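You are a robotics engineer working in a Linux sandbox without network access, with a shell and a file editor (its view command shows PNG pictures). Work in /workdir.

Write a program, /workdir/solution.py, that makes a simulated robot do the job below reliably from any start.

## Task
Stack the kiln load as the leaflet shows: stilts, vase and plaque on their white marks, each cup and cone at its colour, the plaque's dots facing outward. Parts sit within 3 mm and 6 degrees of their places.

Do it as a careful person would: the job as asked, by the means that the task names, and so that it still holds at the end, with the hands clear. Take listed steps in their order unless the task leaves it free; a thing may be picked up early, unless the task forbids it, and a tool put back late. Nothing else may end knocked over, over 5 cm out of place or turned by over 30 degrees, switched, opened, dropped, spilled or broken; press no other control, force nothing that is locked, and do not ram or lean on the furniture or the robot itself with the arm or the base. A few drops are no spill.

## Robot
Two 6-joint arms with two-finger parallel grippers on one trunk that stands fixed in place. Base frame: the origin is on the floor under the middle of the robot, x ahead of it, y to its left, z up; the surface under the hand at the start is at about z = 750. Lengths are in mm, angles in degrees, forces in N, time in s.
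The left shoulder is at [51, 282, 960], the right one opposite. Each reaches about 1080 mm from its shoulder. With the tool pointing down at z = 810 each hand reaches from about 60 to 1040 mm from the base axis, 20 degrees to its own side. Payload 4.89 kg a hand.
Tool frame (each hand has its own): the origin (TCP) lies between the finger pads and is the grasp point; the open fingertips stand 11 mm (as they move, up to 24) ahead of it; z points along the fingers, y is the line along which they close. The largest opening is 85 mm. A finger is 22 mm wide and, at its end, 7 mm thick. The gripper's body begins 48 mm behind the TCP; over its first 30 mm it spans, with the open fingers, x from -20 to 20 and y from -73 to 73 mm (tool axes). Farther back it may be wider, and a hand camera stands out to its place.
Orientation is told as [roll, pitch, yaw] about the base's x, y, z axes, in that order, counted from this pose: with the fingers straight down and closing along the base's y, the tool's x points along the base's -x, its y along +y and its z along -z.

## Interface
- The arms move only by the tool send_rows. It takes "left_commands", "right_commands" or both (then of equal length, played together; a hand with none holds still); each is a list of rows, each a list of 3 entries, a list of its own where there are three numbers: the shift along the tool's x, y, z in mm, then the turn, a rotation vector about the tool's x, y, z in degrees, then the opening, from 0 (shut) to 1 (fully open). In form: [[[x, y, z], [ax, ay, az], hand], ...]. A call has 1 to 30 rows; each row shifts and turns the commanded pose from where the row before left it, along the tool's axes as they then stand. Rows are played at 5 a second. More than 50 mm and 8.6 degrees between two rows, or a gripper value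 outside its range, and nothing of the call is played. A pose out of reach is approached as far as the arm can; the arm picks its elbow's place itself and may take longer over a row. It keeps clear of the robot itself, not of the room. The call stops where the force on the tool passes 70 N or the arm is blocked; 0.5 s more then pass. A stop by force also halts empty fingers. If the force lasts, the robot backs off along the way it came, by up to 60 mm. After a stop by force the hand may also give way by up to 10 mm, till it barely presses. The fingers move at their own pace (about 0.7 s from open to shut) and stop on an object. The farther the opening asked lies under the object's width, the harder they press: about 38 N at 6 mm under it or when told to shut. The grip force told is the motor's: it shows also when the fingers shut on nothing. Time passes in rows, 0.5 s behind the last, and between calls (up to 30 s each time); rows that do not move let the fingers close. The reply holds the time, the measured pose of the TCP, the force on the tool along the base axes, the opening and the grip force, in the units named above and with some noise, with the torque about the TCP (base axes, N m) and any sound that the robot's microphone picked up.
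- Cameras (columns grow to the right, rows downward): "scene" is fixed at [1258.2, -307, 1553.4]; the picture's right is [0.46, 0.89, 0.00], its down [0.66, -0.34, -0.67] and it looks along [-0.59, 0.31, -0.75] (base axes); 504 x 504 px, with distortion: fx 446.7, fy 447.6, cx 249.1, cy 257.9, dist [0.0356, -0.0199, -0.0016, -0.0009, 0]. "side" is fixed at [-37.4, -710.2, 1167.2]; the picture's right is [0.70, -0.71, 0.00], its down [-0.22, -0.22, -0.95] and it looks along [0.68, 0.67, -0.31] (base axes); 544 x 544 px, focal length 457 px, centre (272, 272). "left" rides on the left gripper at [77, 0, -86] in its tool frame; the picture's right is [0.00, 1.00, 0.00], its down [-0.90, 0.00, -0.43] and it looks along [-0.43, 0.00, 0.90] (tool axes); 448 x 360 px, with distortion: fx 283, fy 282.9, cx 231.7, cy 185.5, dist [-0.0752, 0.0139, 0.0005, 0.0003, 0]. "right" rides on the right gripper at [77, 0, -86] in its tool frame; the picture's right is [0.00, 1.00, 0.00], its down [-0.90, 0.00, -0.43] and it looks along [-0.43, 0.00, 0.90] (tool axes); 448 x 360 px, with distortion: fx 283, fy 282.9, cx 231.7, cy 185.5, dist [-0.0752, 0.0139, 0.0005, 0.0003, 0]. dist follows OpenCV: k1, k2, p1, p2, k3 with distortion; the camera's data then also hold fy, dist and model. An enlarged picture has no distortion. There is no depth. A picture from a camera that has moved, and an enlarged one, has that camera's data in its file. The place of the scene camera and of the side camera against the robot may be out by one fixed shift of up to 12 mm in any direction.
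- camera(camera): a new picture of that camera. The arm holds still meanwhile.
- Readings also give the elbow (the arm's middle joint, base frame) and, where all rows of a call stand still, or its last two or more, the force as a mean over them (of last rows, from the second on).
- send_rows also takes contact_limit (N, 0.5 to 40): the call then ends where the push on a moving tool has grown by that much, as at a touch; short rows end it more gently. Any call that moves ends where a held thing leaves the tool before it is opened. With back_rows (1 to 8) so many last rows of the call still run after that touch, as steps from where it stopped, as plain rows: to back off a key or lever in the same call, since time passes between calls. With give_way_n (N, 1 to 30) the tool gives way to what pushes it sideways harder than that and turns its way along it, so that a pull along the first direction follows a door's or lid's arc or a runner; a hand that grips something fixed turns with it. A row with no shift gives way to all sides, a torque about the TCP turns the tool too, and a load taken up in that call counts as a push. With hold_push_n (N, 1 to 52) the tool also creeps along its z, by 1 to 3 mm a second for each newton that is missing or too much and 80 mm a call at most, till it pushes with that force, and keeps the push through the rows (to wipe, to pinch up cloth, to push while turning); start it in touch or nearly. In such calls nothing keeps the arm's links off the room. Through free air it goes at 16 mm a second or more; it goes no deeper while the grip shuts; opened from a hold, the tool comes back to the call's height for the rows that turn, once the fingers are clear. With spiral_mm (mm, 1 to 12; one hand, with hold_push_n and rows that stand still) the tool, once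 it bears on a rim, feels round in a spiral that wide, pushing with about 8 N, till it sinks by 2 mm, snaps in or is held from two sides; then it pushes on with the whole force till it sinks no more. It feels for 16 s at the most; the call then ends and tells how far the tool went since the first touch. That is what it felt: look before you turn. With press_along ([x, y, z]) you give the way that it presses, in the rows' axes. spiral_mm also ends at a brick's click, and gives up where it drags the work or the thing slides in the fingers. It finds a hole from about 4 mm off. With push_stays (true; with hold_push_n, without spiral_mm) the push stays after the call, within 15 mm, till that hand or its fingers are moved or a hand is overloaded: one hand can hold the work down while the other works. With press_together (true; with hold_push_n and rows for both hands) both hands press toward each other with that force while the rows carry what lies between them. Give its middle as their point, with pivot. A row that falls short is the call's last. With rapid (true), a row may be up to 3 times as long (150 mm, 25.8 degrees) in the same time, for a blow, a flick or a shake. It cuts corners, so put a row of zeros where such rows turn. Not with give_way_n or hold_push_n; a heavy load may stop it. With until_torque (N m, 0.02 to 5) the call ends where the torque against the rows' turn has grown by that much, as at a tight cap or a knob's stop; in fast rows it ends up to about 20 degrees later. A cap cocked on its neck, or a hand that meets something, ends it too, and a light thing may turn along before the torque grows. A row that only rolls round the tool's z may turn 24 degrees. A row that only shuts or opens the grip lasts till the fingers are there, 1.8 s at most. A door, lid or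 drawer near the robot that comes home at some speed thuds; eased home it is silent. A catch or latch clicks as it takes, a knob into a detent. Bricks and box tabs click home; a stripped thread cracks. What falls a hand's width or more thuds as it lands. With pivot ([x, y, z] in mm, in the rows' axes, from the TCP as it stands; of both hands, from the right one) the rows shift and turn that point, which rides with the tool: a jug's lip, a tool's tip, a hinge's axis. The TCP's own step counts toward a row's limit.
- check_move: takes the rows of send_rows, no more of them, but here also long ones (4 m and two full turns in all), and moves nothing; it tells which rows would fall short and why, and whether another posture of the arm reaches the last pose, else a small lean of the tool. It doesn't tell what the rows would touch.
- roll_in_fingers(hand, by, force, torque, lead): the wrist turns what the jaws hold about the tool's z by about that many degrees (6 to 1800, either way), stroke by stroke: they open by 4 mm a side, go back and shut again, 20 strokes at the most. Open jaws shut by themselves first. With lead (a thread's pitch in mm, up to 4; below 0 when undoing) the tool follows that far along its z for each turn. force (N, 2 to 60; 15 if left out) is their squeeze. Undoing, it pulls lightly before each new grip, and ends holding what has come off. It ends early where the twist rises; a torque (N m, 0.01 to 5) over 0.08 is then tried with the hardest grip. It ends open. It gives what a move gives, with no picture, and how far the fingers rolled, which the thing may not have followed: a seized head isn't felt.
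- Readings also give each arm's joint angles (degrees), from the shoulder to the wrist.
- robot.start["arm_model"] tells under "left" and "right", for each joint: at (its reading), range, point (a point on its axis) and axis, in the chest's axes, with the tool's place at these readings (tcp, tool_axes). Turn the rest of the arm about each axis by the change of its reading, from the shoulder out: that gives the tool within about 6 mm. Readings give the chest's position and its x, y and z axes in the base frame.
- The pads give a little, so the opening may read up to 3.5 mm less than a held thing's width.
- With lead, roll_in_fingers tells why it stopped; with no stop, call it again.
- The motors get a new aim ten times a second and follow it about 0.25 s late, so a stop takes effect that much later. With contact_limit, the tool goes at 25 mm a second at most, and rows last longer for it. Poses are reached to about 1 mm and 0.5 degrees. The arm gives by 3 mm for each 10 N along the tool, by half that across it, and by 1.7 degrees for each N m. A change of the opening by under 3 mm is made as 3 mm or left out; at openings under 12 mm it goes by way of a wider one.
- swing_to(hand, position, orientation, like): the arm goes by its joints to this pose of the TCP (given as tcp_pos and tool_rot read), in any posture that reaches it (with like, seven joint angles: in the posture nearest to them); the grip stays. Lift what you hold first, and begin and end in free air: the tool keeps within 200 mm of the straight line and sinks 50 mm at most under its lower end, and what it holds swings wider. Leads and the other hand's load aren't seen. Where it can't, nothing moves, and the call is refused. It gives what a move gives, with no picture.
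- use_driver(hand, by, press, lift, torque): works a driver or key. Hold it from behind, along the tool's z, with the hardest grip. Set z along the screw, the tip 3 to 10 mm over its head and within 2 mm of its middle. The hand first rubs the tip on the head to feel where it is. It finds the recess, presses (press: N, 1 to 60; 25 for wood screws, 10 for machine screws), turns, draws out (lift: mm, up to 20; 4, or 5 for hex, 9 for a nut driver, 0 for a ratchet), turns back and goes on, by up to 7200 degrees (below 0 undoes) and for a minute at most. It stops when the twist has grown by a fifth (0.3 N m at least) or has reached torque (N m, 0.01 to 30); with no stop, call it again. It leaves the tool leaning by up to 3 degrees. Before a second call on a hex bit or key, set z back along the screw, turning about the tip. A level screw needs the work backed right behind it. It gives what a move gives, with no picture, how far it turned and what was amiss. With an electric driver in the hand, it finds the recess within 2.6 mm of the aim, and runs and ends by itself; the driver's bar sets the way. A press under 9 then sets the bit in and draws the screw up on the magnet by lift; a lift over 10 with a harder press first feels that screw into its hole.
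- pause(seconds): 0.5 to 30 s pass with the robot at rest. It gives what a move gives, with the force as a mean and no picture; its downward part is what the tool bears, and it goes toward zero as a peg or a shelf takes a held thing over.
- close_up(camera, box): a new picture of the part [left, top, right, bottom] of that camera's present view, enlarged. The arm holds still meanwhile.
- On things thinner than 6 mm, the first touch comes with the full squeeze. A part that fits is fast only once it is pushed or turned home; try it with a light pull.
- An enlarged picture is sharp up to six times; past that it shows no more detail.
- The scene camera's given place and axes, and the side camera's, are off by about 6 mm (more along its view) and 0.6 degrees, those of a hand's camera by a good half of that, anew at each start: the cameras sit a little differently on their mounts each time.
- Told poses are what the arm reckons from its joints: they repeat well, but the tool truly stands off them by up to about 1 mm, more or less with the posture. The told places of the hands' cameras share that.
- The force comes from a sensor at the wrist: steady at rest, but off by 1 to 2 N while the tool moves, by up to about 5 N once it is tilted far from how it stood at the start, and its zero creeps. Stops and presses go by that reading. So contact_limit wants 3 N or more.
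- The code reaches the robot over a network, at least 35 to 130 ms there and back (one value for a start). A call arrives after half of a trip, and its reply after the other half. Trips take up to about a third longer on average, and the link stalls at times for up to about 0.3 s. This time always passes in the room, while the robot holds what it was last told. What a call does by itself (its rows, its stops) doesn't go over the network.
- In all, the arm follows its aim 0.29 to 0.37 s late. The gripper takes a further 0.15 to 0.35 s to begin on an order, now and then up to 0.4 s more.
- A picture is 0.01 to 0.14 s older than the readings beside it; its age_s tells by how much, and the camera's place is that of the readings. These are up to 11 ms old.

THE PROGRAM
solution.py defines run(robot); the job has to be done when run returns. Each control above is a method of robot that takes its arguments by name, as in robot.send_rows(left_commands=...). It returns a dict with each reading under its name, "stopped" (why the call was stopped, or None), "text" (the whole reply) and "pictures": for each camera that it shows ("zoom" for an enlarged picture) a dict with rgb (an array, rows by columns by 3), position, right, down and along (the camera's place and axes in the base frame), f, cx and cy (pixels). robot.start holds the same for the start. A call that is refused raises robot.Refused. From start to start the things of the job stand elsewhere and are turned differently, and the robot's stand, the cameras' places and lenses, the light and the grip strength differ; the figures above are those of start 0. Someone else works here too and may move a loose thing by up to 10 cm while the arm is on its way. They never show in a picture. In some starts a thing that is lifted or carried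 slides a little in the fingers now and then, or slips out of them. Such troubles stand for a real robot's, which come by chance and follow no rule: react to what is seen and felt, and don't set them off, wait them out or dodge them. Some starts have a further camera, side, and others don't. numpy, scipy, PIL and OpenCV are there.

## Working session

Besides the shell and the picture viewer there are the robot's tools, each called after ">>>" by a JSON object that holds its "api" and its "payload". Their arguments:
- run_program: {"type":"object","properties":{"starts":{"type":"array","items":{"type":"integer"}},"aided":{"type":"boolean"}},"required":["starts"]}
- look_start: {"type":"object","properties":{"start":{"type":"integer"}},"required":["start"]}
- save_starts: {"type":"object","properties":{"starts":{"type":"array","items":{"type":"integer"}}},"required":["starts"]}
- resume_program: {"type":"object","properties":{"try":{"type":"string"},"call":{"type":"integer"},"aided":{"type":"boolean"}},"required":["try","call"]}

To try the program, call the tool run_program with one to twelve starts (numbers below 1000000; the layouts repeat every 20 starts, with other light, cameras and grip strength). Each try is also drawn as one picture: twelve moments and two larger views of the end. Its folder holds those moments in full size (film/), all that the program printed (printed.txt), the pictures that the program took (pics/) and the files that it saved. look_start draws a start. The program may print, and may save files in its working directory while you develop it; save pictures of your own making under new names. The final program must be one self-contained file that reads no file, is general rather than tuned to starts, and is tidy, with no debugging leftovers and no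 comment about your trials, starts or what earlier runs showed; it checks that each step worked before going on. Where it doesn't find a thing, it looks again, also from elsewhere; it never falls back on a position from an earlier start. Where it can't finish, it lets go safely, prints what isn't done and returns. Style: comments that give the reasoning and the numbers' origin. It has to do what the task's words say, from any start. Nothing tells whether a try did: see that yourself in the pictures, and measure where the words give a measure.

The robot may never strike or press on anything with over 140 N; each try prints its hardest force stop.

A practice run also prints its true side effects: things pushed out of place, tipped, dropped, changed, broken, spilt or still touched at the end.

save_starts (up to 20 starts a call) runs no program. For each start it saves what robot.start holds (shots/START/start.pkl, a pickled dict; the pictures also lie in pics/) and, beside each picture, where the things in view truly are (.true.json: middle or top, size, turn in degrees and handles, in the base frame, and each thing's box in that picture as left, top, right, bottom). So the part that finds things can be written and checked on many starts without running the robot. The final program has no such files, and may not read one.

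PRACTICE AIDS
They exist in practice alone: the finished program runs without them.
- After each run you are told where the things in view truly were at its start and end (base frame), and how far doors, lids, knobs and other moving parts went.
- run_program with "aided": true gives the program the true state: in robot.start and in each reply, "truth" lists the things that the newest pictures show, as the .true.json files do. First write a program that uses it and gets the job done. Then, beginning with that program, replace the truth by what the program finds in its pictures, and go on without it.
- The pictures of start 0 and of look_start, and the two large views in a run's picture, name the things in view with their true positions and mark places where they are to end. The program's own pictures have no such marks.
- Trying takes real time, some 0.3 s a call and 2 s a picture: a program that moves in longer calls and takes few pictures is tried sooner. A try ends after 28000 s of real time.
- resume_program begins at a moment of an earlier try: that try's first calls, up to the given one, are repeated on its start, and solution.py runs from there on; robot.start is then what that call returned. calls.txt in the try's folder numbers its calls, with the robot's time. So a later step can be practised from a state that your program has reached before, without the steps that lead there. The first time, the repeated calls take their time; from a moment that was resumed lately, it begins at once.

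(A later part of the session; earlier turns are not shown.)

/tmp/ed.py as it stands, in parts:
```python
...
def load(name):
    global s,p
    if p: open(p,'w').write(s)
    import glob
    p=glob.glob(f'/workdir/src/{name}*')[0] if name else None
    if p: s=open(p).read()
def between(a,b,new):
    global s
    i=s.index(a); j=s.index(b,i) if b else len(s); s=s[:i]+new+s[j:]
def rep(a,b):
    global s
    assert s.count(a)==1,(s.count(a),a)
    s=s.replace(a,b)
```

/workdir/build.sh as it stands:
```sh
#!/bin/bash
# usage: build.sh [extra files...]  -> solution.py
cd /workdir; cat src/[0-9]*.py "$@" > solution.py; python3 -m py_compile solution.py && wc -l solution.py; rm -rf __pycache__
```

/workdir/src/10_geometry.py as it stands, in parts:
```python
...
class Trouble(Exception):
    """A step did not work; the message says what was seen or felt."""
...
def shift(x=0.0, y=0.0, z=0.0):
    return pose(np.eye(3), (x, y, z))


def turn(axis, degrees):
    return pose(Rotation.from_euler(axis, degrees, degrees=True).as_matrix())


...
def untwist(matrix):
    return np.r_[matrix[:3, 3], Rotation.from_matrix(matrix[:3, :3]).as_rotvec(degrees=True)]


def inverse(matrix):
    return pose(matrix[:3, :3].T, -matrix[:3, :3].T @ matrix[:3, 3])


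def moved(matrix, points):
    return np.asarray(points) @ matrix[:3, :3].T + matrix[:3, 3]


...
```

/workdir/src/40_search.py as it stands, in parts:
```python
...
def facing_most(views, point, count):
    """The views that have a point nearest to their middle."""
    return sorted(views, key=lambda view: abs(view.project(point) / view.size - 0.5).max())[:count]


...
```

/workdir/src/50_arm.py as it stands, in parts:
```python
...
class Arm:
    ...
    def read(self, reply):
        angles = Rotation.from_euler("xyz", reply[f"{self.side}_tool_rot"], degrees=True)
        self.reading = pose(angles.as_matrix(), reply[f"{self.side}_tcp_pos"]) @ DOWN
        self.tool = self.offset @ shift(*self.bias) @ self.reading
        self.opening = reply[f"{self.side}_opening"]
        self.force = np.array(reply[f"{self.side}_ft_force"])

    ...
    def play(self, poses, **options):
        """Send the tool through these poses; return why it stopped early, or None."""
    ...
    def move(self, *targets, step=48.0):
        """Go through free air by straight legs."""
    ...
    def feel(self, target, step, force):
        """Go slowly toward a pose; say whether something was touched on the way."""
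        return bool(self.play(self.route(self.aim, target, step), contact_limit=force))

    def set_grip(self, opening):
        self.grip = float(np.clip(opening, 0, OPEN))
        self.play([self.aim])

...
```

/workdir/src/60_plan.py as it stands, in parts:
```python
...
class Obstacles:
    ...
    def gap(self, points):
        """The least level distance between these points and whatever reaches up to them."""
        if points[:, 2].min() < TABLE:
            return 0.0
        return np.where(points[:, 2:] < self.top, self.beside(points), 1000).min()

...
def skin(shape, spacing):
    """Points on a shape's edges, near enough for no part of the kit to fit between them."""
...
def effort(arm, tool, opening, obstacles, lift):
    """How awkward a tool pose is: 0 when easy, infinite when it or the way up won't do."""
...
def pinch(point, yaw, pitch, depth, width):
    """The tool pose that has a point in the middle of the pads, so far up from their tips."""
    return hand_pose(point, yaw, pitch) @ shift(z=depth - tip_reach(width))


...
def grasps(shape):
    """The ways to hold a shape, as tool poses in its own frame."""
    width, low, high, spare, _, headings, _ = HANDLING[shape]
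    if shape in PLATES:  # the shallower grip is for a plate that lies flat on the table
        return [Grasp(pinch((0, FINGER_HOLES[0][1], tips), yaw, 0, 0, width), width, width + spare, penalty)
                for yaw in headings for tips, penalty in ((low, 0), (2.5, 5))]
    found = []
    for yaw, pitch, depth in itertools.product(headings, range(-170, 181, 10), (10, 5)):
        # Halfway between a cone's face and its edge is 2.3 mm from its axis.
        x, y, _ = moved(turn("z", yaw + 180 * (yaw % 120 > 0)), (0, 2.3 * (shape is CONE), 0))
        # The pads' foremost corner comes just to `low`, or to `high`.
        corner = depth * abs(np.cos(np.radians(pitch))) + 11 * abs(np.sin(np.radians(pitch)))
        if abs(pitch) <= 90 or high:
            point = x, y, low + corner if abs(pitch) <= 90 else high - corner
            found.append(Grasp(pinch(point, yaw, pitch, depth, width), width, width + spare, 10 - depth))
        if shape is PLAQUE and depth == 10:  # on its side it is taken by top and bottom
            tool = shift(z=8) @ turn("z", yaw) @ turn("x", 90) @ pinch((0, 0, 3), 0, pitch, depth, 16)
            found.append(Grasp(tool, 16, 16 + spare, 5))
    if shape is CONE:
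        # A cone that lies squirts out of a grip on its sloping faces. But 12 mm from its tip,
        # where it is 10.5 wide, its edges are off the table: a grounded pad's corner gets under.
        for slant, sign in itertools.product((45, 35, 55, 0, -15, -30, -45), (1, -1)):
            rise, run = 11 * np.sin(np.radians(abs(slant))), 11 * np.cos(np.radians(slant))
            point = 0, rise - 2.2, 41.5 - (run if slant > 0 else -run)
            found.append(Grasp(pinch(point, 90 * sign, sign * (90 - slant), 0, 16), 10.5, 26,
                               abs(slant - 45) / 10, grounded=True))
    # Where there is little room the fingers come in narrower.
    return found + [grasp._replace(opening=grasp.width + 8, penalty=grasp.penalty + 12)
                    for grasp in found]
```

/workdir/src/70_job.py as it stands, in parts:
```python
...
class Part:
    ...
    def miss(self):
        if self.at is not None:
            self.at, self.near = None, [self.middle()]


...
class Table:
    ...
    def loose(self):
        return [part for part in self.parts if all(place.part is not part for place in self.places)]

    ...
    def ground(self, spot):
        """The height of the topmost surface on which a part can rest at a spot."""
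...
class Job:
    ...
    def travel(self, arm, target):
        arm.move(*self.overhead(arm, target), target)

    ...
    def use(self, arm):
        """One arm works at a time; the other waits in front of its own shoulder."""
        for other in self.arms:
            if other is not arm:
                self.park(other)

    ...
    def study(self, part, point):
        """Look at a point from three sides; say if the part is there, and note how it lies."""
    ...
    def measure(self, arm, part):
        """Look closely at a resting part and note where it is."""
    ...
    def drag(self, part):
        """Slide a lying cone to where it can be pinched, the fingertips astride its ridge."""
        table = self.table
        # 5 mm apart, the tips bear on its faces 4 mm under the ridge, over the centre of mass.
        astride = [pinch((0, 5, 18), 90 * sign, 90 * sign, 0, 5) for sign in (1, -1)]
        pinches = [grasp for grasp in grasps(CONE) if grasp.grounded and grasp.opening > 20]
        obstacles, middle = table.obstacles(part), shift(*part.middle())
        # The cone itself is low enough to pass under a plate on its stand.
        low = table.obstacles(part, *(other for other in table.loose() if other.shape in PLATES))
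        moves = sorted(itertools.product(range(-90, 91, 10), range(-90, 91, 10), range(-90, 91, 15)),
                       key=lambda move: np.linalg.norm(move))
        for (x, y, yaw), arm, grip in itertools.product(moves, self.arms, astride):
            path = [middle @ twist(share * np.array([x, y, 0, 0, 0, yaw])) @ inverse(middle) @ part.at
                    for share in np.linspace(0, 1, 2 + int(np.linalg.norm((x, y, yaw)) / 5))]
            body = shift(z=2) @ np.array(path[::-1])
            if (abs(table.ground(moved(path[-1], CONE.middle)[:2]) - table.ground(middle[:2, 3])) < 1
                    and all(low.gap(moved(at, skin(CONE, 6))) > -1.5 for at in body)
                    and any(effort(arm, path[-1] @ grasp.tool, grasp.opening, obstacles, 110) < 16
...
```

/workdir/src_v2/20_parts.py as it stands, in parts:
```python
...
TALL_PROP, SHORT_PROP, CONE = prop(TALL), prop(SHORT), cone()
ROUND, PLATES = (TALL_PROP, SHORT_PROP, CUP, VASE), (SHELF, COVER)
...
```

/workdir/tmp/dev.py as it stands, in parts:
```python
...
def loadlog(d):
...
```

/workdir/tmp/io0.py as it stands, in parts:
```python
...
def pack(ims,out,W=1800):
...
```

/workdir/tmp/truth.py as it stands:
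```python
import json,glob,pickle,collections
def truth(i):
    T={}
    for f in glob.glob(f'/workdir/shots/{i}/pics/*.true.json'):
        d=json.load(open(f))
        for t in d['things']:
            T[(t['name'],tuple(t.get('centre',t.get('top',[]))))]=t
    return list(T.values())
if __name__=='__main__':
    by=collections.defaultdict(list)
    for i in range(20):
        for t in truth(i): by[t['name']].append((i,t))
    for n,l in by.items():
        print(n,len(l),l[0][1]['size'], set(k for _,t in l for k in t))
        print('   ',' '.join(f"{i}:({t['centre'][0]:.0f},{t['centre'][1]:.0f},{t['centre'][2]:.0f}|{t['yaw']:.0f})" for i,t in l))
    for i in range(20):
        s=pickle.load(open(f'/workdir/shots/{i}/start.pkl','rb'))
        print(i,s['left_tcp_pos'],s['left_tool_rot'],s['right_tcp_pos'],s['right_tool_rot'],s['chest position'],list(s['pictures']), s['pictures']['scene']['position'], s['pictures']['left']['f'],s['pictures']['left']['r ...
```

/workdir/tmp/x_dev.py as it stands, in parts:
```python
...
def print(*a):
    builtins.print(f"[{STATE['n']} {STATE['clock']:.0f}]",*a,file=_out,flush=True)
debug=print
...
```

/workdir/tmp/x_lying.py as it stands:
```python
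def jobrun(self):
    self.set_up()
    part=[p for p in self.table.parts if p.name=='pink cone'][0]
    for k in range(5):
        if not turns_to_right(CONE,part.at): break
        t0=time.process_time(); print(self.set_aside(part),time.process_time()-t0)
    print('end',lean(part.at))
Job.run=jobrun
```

```bash
cd /workdir; cat tmp/v.py tmp/s.py; cat runs/019_start10/log.txt | cut -c1-200 | tail -22; tail -25 runs/019_start12/calls.txt | cut -c1-400
```

```text
# usage: v.py run n1 n2 ... : draws the last fit of each logged view
from dev import *
V,c=loadlog(sys.argv[1]); ims=[]
sc=float(__import__('os').environ.get('S',1.3))
for n in map(int,sys.argv[2:]):
    v=[v for v in V if v.e['n']==n][0]
    fs=v.e['fits']; b=[];o=[]
    if fs:
        f=max(fs,key=lambda f:f['q']) if len({f['shape'] for f in fs})==1 else fs[-1]
        b=[(globals()[f['shape']],f['at'])]; o=[(globals()[s],a) for s,a in f['others'] if s]
        print(n,v.tag,f['shape'],show(f['at']),round(f['q'],2),'tool',v.tool[:3,3])
    im=draw(v,b,sc,others=o); cv2.putText(im,str(n),(5,20),0,0.7,(0,0,255),2); ims.append(im)
pack(ims,'/workdir/tmp/o.png')
# usage: s.py run n... : raw views
from dev import *
V,c=loadlog(sys.argv[1]); ims=[]
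for n in map(int,sys.argv[2:]):
    v=min(V,key=lambda v:abs(v.e['n']-n)); im=np.uint8(v.rgb[:,:,::-1]).copy(); cv2.putText(im,f"{v.e['n']} {v.tag}",(5,20),0,0.6,(0,0,255),2); ims.append(im)
pack(ims,'/workdir/tmp/o.png')
[73 194] True 41.557527009
[73 194] NOTE drags 0 0 -15 with right
[75 203]    measured pink cone q=0.95 moved [-0.1 -0.   0.5  0.   0.2  0. ]
[86 225] NOTE studied pink cone q=0.96 like 1.00 middle [701.1 -94.5 756.7] lean 90
[86 225] True 3.946931712999998
[86 225]    plan right cost 22.3 lean 45 to 45 open 26
[88 232]    measured pink cone q=0.97 moved [ 0.1 -0.   0.5  0.   0.   0. ]
[93 240]    gripped q=0.89 opening 10.0 force [-0.4  1.9 -0.4] moved [-0.1 -0.   0.3 -0.  -0.1 -0. ]
[93 240] NOTE sets aside pink cone to [441.2 242.1 750. ] lean 0
[94 247]       TRUE pink witness cone [440.0, 244.0, 829.0] yaw 30.0 tilt 1
[96 248]    in hand q=0.94 rival 0.94 open 10.0 change [ 0.   0.1  0.7  0.1 -1.5  0.4]
[97 251]       TRUE pink witness cone [439.0, 244.0, 795.0] yaw 30.0 tilt 1
[98 251]    in hand q=0.94 rival 0.95 open 10.0 change [ 0.   0.   0.  -0.  -0.1 -0. ]
[99 254]       TRUE pink witness cone [440.0, 244.0, 782.0] yaw 30.0 tilt 2
[100 256]       TRUE pink witness cone [440.0, 244.0, 777.0] yaw 30.0 tilt 2
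[101 256]    in hand q=0.91 rival 0.92 open 10.0 change [ 0.  -0.  -0.   0.   0.2 -0. ]
[101 256]    down touched True off [-0.4 -0.1  0.1  0.2 -0.3  0.2] force [-0.3  1.8 -0.4]
[102 258]       TRUE pink witness cone [439.0, 243.0, 777.0] yaw 30.0 tilt 0
[104 260]    measured pink cone q=0.97 moved [-0.7  0.8  0.   0.   0.  -0.3]
[104 260] True 2.903230144999995
[104 260] end 0.0
[104 260] cpu 71.122660523
62 136.7 s send_rows
63 136.8 s close_up
64 141.2 s send_rows
65 141.2 s close_up
66 166.2 s send_rows
67 170.5 s send_rows
68 170.6 s close_up
69 172.2 s send_rows
70 174.3 s send_rows
71 176.8 s send_rows
72 181.1 s send_rows
73 182.8 s send_rows
74 185.4 s send_rows
75 185.4 s close_up
76 188.8 s send_rows
77 188.9 s close_up
78 194.0 s send_rows
79 194.1 s close_up
80 201.7 s send_rows
81 201.7 s close_up
82 203.5 s send_rows
83 206.2 s send_rows
84 208.2 s send_rows
85 209.5 s send_rows
86 211.4 s send_rows
```

```bash
cd /workdir; cat /tmp/ed.py; python3 - <<'E'
exec(open('/tmp/ed.py').read())
load('60')
rep("""        for slant, sign in itertools.product((45, 35, 55, 0, -15, -30, -45), (1, -1)):
            rise, run = 11 * np.sin(np.radians(abs(slant))), 11 * np.cos(np.radians(slant))
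            point = 0, rise - 2.2, 41.5 - (run if slant > 0 else -run)
""","""        for slant, sign in itertools.product((45, 35, 55), (1, -1)):
            point = 0, 11 * np.sin(np.radians(slant)) - 2.2, 41.5 - 11 * np.cos(np.radians(slant))
""")
load('70')
rep("range(-90, 91, 10), range(-90, 91, 10), range(-90, 91, 15))","range(-120, 121, 10), range(-120, 121, 10), range(-90, 91, 15))")
load(None)
E
./build.sh tmp/x_lying.py tmp/x_dev.py
```

```text
s=None;p=None
def load(name):
    global s,p
    if p: open(p,'w').write(s)
    import glob
    p=glob.glob(f'/workdir/src/{name}*')[0] if name else None
    if p: s=open(p).read()
def between(a,b,new):
    global s
    i=s.index(a); j=s.index(b,i) if b else len(s); s=s[:i]+new+s[j:]
def rep(a,b):
    global s
    assert s.count(a)==1,(s.count(a),a)
    s=s.replace(a,b)
1829 solution.py
```

>>> {"api": "run_program", "payload": {"starts": [12,10], "aided": true}}

```text
start 12: the program ran to its end; ended at 118 s after 58 calls; force stops 0; side effects: none; picture: runs/020_start12/film.png
truly, at the start (base frame, mm): tall kiln prop middle [855.0, 368.0, 801.0], turned -174.0 degrees; tall kiln prop middle [573.0, -61.0, 801.0], turned 114.0 degrees; tall kiln prop middle [580.0, 67.0, 801.0], turned -26.0 degrees; short kiln prop middle [823.0, 1.0, 793.0], turned 80.0 degrees; short kiln prop middle [780.0, -472.0, 793.0], turned 99.0 degrees; short kiln prop middle [627.0, -167.0, 793.0], turned 118.0 degrees; kiln stilt middle [649.0, 178.0, 759.0], turned -9.0 degrees; unfired pink cup middle [422.0, 264.0, 773.0], turned 43.0 degrees; kiln stilt middle [573.0, 155.0, 759.0], turned -173.0 degrees; unfired blue cup middle [534.0, 320.0, 773.0], turned 111.0 degrees; kiln shelf middle [829.0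, 227.0, 776.0], turned -96.0 degrees; kiln cover middle [830.0, -219.0, 776.0], turned -87.0 degrees; unfired green vase middle [607.0, -394.0, 776.0], turned -81.0 degrees; cone plaque middle [704.0, -177.0, 758.0], turned -66.0 degrees; yellow witness cone middle [730.0, -392.0, 777.0], turned -1.0 degrees; pink witness cone middle [733.0, -271.0, 754.0], turned -87.0 degrees
truly, at the end (base frame, mm): tall kiln prop middle [855.0, 368.0, 801.0], turned -174.0 degrees; tall kiln prop middle [573.0, -61.0, 801.0], turned 114.0 degrees; tall kiln prop middle [580.0, 67.0, 801.0], turned -26.0 degrees; short kiln prop middle [823.0, 1.0, 793.0], turned 80.0 degrees; short kiln prop middle [780.0, -472.0, 793.0], turned 99.0 degrees; short kiln prop middle [627.0, -167.0, 793.0], turned 118.0 degrees; kiln stilt middle [649.0, 178.0, 759.0], turned -9.0 degrees; unfired pink cup middle [422.0, 264.0, 773.0], turned 43.0 degrees; kiln stilt middle [573.0, 155.0, 759.0], turned -173.0 degrees; unfired blue cup middle [534.0, 320.0, 773.0], turned 111.0 degrees; kiln shelf middle [829.0, 227.0, 776.0], turned -96.0 degrees; kiln cover middle [830.0, -219.0, 776.0], turned -87.0 degrees; unfired green vase middle [607.0, -394.0, 776.0], turned -81.0 degrees; cone plaque middle [704.0, -177.0, 758.0], turned -66.0 degrees; yellow witness cone middle [730.0, -392.0, 777.0], turned -1.0 degrees; pink witness cone middle [733.0, -271.0, 754.0], turned -87.0 degrees
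placed 0

start 10: the program ran to its end; ended at 215 s after 90 calls; force stops 0; side effects: none; picture: runs/020_start10/film.png
truly, at the start (base frame, mm): tall kiln prop middle [552.0, 203.0, 801.0], turned -147.0 degrees; tall kiln prop middle [805.0, 152.0, 801.0], turned 129.0 degrees; tall kiln prop middle [640.0, 452.0, 801.0], turned 57.0 degrees; short kiln prop middle [555.0, -318.0, 793.0], turned 5.0 degrees; short kiln prop middle [477.0, 11.0, 793.0], turned -84.0 degrees; short kiln prop middle [498.0, -157.0, 793.0], turned 144.0 degrees; kiln stilt middle [669.0, 274.0, 759.0], turned 87.0 degrees; unfired pink cup middle [409.0, 388.0, 773.0], turned -22.0 degrees; kiln stilt middle [577.0, 354.0, 759.0], turned 98.0 degrees; unfired blue cup middle [760.0, 557.0, 773.0], turned 80.0 degrees; kiln shelf middle [832.0, 324.0, 776.0], turned -86.0 degrees; kiln cover middle [805.0, -135.0, 776.0], turned -90.0 degrees; unfired green vase middle [559.0, -227.0, 776.0], turned -63.0 degrees; cone plaque middle [557.0, 32.0, 758.0], turned 2.0 degrees; yellow witness cone middle [611.0, -298.0, 777.0], turned -166.0 degrees; pink witness cone middle [713.0, -170.0, 754.0], turned -141.0 degrees
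truly, at the end (base frame, mm): tall kiln prop middle [552.0, 203.0, 801.0], turned -147.0 degrees; tall kiln prop middle [805.0, 152.0, 801.0], turned 129.0 degrees; tall kiln prop middle [640.0, 452.0, 801.0], turned 57.0 degrees; short kiln prop middle [555.0, -318.0, 793.0], turned 5.0 degrees; short kiln prop middle [477.0, 11.0, 793.0], turned -84.0 degrees; short kiln prop middle [498.0, -157.0, 793.0], turned 144.0 degrees; kiln stilt middle [669.0, 274.0, 759.0], turned 87.0 degrees; unfired pink cup middle [409.0, 388.0, 773.0], turned -22.0 degrees; kiln stilt middle [577.0, 354.0, 759.0], turned 98.0 degrees; unfired blue cup middle [760.0, 557.0, 773.0], turned 80.0 degrees; kiln shelf middle [832.0, 324.0, 776.0], turned -86.0 degrees; kiln cover middle [805.0, -135.0, 776.0], turned -90.0 degrees; unfired green vase middle [559.0, -227.0, 776.0], turned -63.0 degrees; cone plaque middle [557.0, 32.0, 758.0], turned 2.0 degrees; yellow witness cone middle [611.0, -298.0, 777.0], turned -166.0 degrees; pink witness cone middle [555.0, -81.0, 777.0], turned 150.0 degrees
placed 0
```

```bash
cd /workdir; tail -12 runs/020_start12/log.txt | cut -c1-200; tail -22 runs/020_start10/log.txt | cut -c1-200; cat tmp/dev.py; ls runs/020_start12 runs/020_start12/film
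```

```text
[51 88] found stilt 0.71 at [573. 155. 750.]
[51 88] found plaque 0.69 at [ 703. -176.  750.]
[51 88] found tall prop 0.64 at [579.  67. 750.]
[51 88]    leads [(0.88, array([ 735., -273.,  757.])), (0.87, array([ 734., -272.,  757.])), (0.84, array([ 733., -272.,  757.]))]
[58 118] NOTE studied pink cone q=0.93 like 0.95 middle [ 733.3 -272.   757.8] lean 90
[58 118] False 47.895985393000004
[58 118] False 44.866405317
[58 118] False 44.885350015
[58 118] False 43.410356971
[58 118] False 44.560341623
[58 118] end 90.14800166943782
[58 118] cpu 245.207454107
[58 118] NOTE studied pink cone q=0.85 like 0.99 middle [ 712.3 -171.2  756.7] lean 90
[58 118] NOTE drags -10 70 -75 with left
[61 150]    measured pink cone q=0.88 moved [-0.7 -0.  -0.1  0.  -0.  -0. ]
[65 161]       TRUE pink witness cone [700.0, -109.0, 753.0] yaw 144.0 tilt 90
[73 182] NOTE studied pink cone q=0.91 like 1.00 middle [ 699.3 -106.8  757. ] lean 89
[73 182] True 21.335149616000002
[73 182]    plan right cost 26.4 lean 34 to 55 open 26
[75 190]    measured pink cone q=0.98 moved [-0.1 -0.   1.   0.   0.   0. ]
[80 198]    gripped q=0.82 opening 10.0 force [0.  1.6 0.5] moved [-1.   0.  -2.4  0.   1.7  0. ]
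[80 198] NOTE sets aside pink cone to [557.6 -80.  750. ] lean 0
[81 203]       TRUE pink witness cone [556.0, -81.0, 829.0] yaw 149.0 tilt 2
[82 203]    in hand q=0.74 rival 0.73 open 10.0 change [ 0.  -0.  -2.9  0.1 -0.8  0.8]
[83 206]       TRUE pink witness cone [555.0, -83.0, 794.0] yaw 150.0 tilt 1
[84 206]    in hand q=0.78 rival 0.78 open 10.0 change [-0.   0.  -0.   0.   0.  -0.1]
[85 209]       TRUE pink witness cone [554.0, -81.0, 781.0] yaw 150.0 tilt 1
[86 210]       TRUE pink witness cone [555.0, -81.0, 777.0] yaw 150.0 tilt 1
[87 210]    in hand q=0.77 rival 0.77 open 9.6 change [-0.  -0.  -0.1  0.   0.   0. ]
[87 210]    down touched True off [-0.2 -0.2  1.   0.1 -0.   0.3] force [-0.5 -1.8 -0.6]
[90 214]    measured pink cone q=0.95 moved [-0.2 -0.5  0.   0.   0.   0.2]
[90 214] True 2.737281037999999
[90 214] end 0.0
[90 214] cpu 43.515728607
import sys,glob,re,time,pickle; sys.path.insert(0,'/workdir/tmp')
from io0 import load, pack, plane
from truth import truth
for _f in sorted(glob.glob('/workdir/src/[0-9]*.py')): exec(compile(open(_f).read(),_f,'exec'))
debug=print
np.set_printoptions(precision=2,suppress=True,linewidth=160)
class Cam:
    def __init__(s): s.mount=np.eye(4); s.wood=(0.14,0.3); s.offset=np.eye(4); s.told_mount=NOM; s.reading=None
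_s=pickle.load(open('/workdir/shots/0/start.pkl','rb'))
NOM=np.array([[0,-0.9031,-0.4294,77],[1,0,0,0],[0,-0.4294,0.9031,-86],[0,0,0,1.]])
def mkview(f,cam,opening=85):
    p=load(f)
    if 'dist' in p:
        K=np.array([[p['f'],0,p['cx']],[0,p['fy'],p['cy']],[0,0,1]]); K2=K.copy(); K2[1,1]=p['f']
        p['rgb']=cv2.undistort(p['rgb'],K,p['dist'],None,K2)
    return View(p,cam,opening)
def survey(s,run='006'):
    cams={'left':Cam(),'right':Cam()}; V=[]
    for f in sorted(glob.glob(f'/workdir/runs/{run}_start{s}/pics/*t.png')):
        if '/000_' in f: continue
        V.append(mkview(f,cams['left' if 'left' in f else 'right']))
    for c in cams.values(): c.wood=commonest_chroma([v for v in V if v.camera is c])
    return V
def draw(view,bodies,scale=1,hand=False,others=()):
    im=cv2.resize(np.uint8(view.rgb[:,:,::-1]),None,fx=scale,fy=scale,interpolation=cv2.INTER_CUBIC)
    for shape,at in bodies:
        e=Edges(view,shape,at,others,1)
        if not len(e.points): continue
        off,w=e.nearest(1.5)
        for p,o,ww in zip(e.pixels,off,w):
            cv2.circle(im,np.int32(((p+0.5)*scale-0.5)*16),14,(0,255,0) if ww>0.4 and abs(o)<1.5 else (0,0,255),-1,cv2.LINE_AA,4)
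    if hand:
        for l in view.outline(view.hand,view.tool):
            cv2.polylines(im,[np.int32(view.project(moved(view.tool,l))*scale)],True,(255,255,0),1)
    return im
def show(at): return f"({at[0,3]:.2f},{at[1,3]:.2f},{at[2,3]:.2f}|{heading(at[:3,0]):.1f} lean {lean(at):.1f})"
def loadlog(d):
    cams={'left':Cam(),'right':Cam()}; V=[]
    for e in pickle.load(open(f'/workdir/runs/{d}/log.pkl','rb')):
        t=e['told']; p=dict(rgb=e['rgb'],f=e['f'],cx=e['c'][0],cy=e['c'][1],right=t[:3,0],down=t[:3,1],along=t[:3,2],position=t[:3,3])
        v=View(p,cams[e['side']],e['opening']); v.tag=e['tag']; v.side=e['side']; v.e=e; V.append(v)
        for k in ('mount','offset','told_mount','wood'):
            if k in e: setattr(cams[e['side']],k,e[k])
    return V,cams
runs/020_start12:
calls.txt
end.pkl
film
film.png
log.pkl
log.txt
pics
printed.txt
solution.py

runs/020_start12/film:
00_0s.png
01_7s.png
02_22s.png
03_28s.png
04_33s.png
05_49s.png
06_56s.png
07_74s.png
08_81s.png
09_88s.png
10_113s.png
11_118s.png
```

>>> {"api": "look_start", "payload": {"start": 12}}

```text
clock: 0.0
left_tcp_pos: [621.5, 236.8, 1010.4]
left_tool_rot: [0.0, 0.1, 0.1]
left_ft_force: [0.0, 0.0, 0.0]
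left_ft_torque: [0.0, 0.0, 0.0]
left_opening: 85.1
left_grip_force: 0.1
left_joint angles: [5.0, 13.9, 0.0, 93.9, 107.7, 90.0, 5.1]
left_elbow: [161.0, 404.0, 1372.0]
right_tcp_pos: [666.8, -328.8, 1037.4]
right_tool_rot: [0.0, 0.0, 0.2]
right_ft_force: [0.0, 0.0, 0.0]
right_ft_torque: [0.0, 0.0, 0.0]
right_opening: 85.1
right_grip_force: 0.1
right_joint angles: [-4.1, 16.0, 0.0, 87.2, 103.1, 90.0, -4.2]
right_elbow: [177.0, -421.0, 1369.0]
chest position: [0.2, 0.0, 960.1]
chest axes: [[1.0, 0.0004, 0.0], [-0.0004, 1.0, 0.0], [0.0, 0.0, 1.0]]
pictures: runs/021_start12/pics/000_scene.png, runs/021_start12/pics/000_right.png, runs/021_start12/pics/000_left.png, runs/021_start12/pics/000_side.png
```

```bash
cd /workdir; PYTHONPATH=tmp python3 - <<'E'
from dev import *
V,c=loadlog('020_start12')
print([(v.e['n'],v.tag) for v in V])
ims=[np.uint8(v.rgb[:,:,::-1]) for v in V[-3:]]
w=facing_most(V[:12],np.array([733,-272,757.]),1)
ims+= [np.uint8(v.rgb[:,:,::-1]) for v in w]
pack(ims,'/workdir/tmp/o.png')
E
```

```text
Traceback (most recent call last):
  File "<stdin>", line 1, in <module>
  File "/workdir/tmp/dev.py", line 2, in <module>
    from io0 import load, pack, plane
  File "/workdir/tmp/io0.py", line 1, in <module>
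    import json, cv2, numpy as np, glob
ModuleNotFoundError: No module named 'cv2'
```

View /workdir/tmp/o.png

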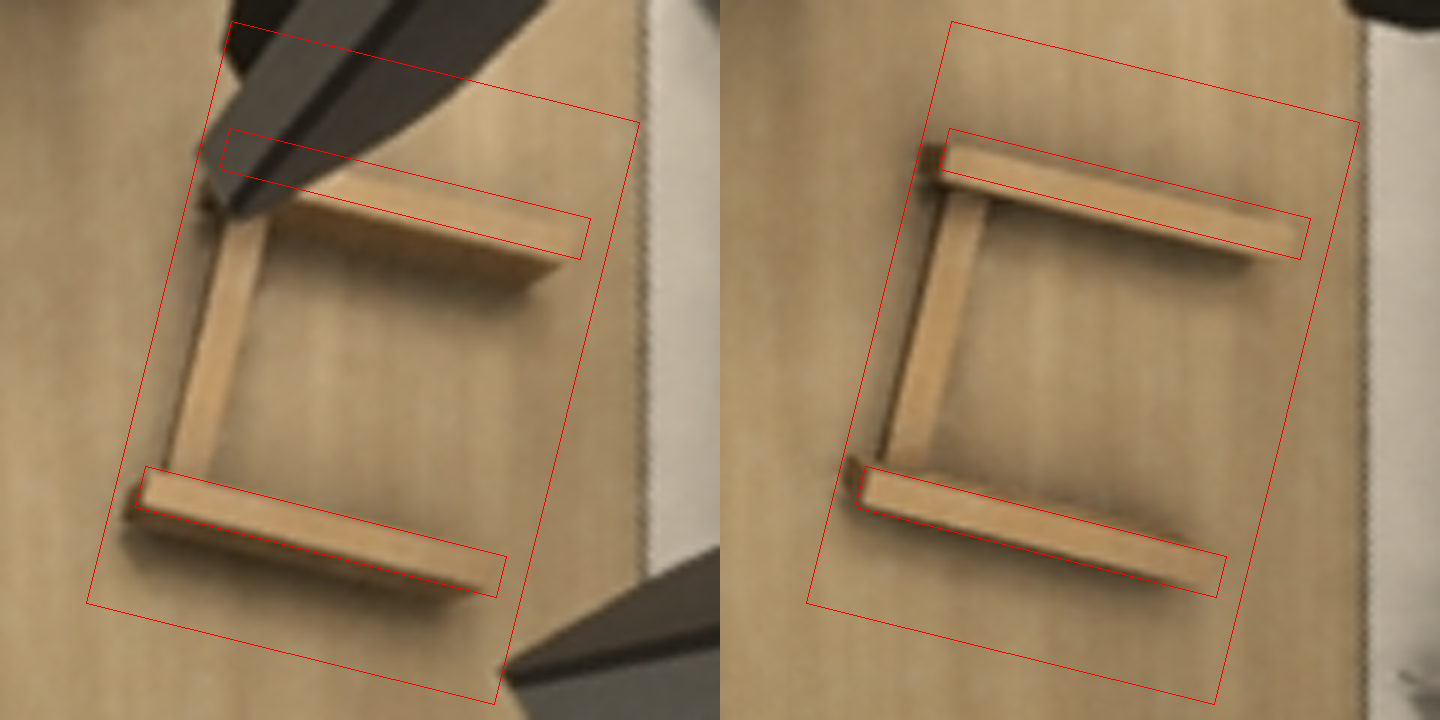

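```bash
cd /workdir/tmp; echo $PYTHONPATH; python3 - <<'E'
from dev import *
V,c=loadlog('020_start12')
print([(v.e['n'],v.tag) for v in V][-8:])
ims=[np.uint8(v.rgb[:,:,::-1]) for v in V[-3:]]
w=facing_most(V[:12],np.array([733,-272,757.]),1)
ims+= [np.uint8(v.rgb[:,:,::-1]) for v in w]
pack(ims,'/workdir/tmp/o.png')
E
```

```text
[(43, 'circle_around'), (45, 'circle_around'), (47, 'circle_around'), (49, 'circle_around'), (51, 'circle_around'), (54, 'circle_around'), (56, 'circle_around'), (58, 'circle_around')]
```

View /workdir/tmp/o.png

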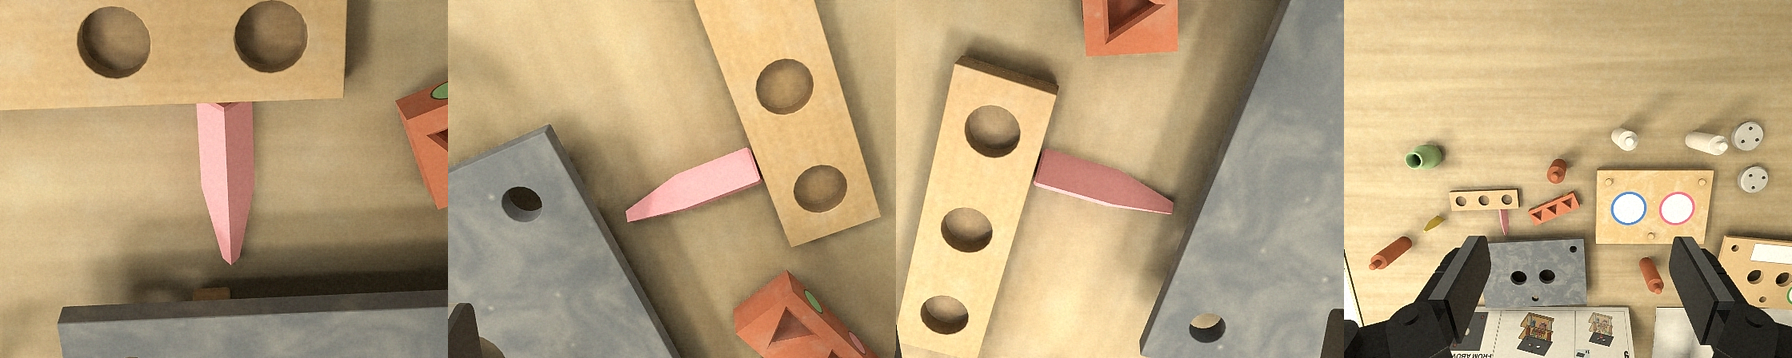

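```bash
cd /workdir; python3 - <<'E'
exec(open('/tmp/ed.py').read())
load('70')
between("    def drag(self, part):","        debug(f\"NOTE drags",'''    def plan_drag(self, part):
        """The shortest slide, then turn, that brings a lying cone to where it can be pinched.

        Returns the arm and its tool poses in the frame of the cone as it lies, or None.
        """
        table, middle = self.table, shift(*part.middle())
        # 5 mm apart, the tips bear on its faces 4 mm under the ridge, over the centre of mass.
        astride = [pinch((0, 5, 18), 90 * sign, 90 * sign, 0, 5) for sign in (1, -1)]
        pinches = [grasp for grasp in grasps(CONE) if grasp.grounded and grasp.penalty < 12]
        obstacles = table.obstacles(part)
        # The cone itself is low enough to pass under a plate on its stand.
        low = table.obstacles(part, *(other for other in table.loose() if other.shape in PLATES))

        def placed(x, y, yaw):
            return middle @ shift(x, y) @ turn("z", yaw) @ inverse(middle) @ part.at

        def clear(path):
            return all(low.gap(moved(shift(z=2) @ at, skin(CONE, 6))) > -1.5
                       and abs(table.ground(moved(at, CONE.middle)[:2]) - table.ground(middle[:2, 3])) < 1
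                       for at in reversed(path))

        slides = {(x, y): [placed(x * share, y * share, 0)
                           for share in np.linspace(0, 1, 2 + int(np.hypot(x, y) / 5))]
                  for x, y in itertools.product(range(-150, 151, 10), repeat=2)}
        moves = [(*end, yaw) for end, path in slides.items() if clear(path) for yaw in range(-180, 181, 15)]
        for x, y, yaw in sorted(moves, key=np.linalg.norm):
            spin = [placed(x, y, yaw * share) for share in np.linspace(0, 1, 1 + abs(yaw) // 5)]
            if not (clear(spin[::3]) and any(
                    effort(arm, spin[-1] @ grasp.tool, grasp.opening, obstacles, 110) < 16
                    for arm in self.arms for grasp in pinches)):
                continue
            path = slides[x, y] + spin[1:]
            for arm, grip in itertools.product(self.arms, astride):
                if all(effort(arm, at @ grip, 5, obstacles, 40) < np.inf for at in path):
                    return arm, [inverse(part.at) @ at @ grip for at in path]
        return None

    def drag(self, part):
        """Slide a lying cone into the open, the fingertips astride its ridge."""
        plan = self.plan_drag(part)
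        if not plan:
            return False
        arm, path = plan
''')
between("        debug(f\"NOTE drags","    def make_way",'''        debug(f"NOTE drags {untwist(part.at @ path[-1] @ inverse(part.at @ path[0]))[5]} to {(part.at @ path[-1])[:3, 3]} with {arm.side}")
        self.use(arm)
        arm.grip = 40
        self.travel(arm, shift(z=40) @ part.at @ path[0])
        self.measure(arm, part)
        tools = [part.at @ step for step in path]
        arm.set_grip(5)
        if not arm.feel(shift(z=6) @ tools[0], 5, 5):
            arm.feel(shift(z=-5) @ tools[0], 1.5, 4)
        touch = shift(z=(arm.aim - tools[0])[2, 3])
        arm.play([touch @ tool for tool in tools], hold_push_n=6)
        arm.aim = arm.tool
        part.at = tools[-1] @ inverse(path[0])
        part.miss()
        arm.move(shift(z=30) @ arm.aim)
        if not self.study(part, part.near[0]):
            raise Trouble(f"the {part.name} did not slide as planned")
        return True

''')
load(None)
E
./build.sh tmp/x_lying.py tmp/x_dev.py
```

```text
1850 solution.py
```

```bash
cd /workdir; ./build.sh tmp/x_dev.py; cat tmp/sum.py; nproc
```

```text
1842 solution.py
# usage: sum.py runno : summary of logs + true end errors
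import sys,glob,pickle,re,numpy as np
def check(T):
    tall=[t for t in T if t['name'].startswith('tall')]
    best=None
    for sx in (650,700,750,800):
        for sy in (0,100):
            G={'tall':[(0,52,820.5),(-80,-50,820.5),(80,-50,820.5)],'short':[(0,52,907),(-80,-50,907),(80,-50,907)],'stilt':[(-43,0,779),(43,0,779)],'pink cup':[(-43,0,811)],'blue cup':[(43,0,811)],'shelf':[(0,0,859.5)],'cover':[(0,0,938.5)],'vase':[(-68,32,890)],'plaque':[(0,-46,872)],'yellow':[(-30,-48,897)],'pink wit':[(0,-48,897)]}
            out=[]
            for t in T:
                k=[k for k in G if k in t['name']][0]; c=np.array(t['centre'])
                if 'wit' in t['name']:
                    a=np.radians(t['yaw']+90); c=c-2.33*np.array([np.cos(a),np.sin(a),0])
                e=min(np.linalg.norm(c-(sx+y,sy-x,z)) for x,y,z in G[k])
                per={'stilt':120,'yellow':120,'pink wit':120,'shelf':360,'cover':360,'plaque':360}.get(k)
                a=abs((t['yaw']+90+per/2)%per-per/2) if per else 0
                out.append((e,max(a,t['tilt']),k))
            s=sum(min(o[0],30) for o in out)
            if best is None or s<best[0]: best=s,out
    out=best[1]; w=max(out); v=max(out,key=lambda o:o[1])
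    bad=[f"{k}:{e:.0f}mm/{a:.0f}" for e,a,k in out if e>3 or a>6]
    return f"worst {w[2]} {w[0]:.1f}mm, {v[2]} {v[1]:.0f}deg "+('OK' if not bad else f'BAD({len(bad)}) '+' '.join(bad[:5]))
for d in sorted(glob.glob(f'/workdir/runs/{sys.argv[1]}_start*'),key=lambda d:int(d.split('start')[-1])):
    L=open(d+'/log.txt').read().splitlines()
    try: T=pickle.load(open(d+'/end.pkl','rb'))
    except Exception: T=[]
    print('==',d.split('/')[-1],L[-1],check(T) if T else '')
    name=''
    for i,l in enumerate(L):
        m=re.match(r'\[\d+ \d+\] (stilt|\w+ cup|\w+ prop|shelf|vase|plaque|\w+ cone|cover)$',l)
        if m: name=m.group(1)
        show=any(k in l for k in ('TROUBLE','REPLY','stop:','Error','STILL','NOTE'))
        v=re.search(r'\[([-\d\. e]+)\]',l.split(']',1)[-1]) if ('in hand' in l or 'down t' in l) else None
        if v:
            v=np.abs(np.array(v.group(1).split(),float))
            if 'in hand' in l and (v[:3].max()>2.6 or v[3:].max()>3.5): show=True
            if 'down t' in l and (v[2]>2 or v[:2].max()>1.5 or v[3:5].max()>3): show=True
        q=re.search(r'q=([\d\.]+)',l)
        if q and float(q.group(1))<0.55: show=True
        o=re.search(r'(rests|inspected.*) off ([\d\.]+) spin ([\d\.]+)',l)
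        if o and (float(o.group(2))>1.7 or float(o.group(3))>3.5): show=True
        if show: print('  ',name,'|',re.sub(' +',' ',l)[:int(sys.argv[2]) if len(sys.argv)>2 else 150])
2
```

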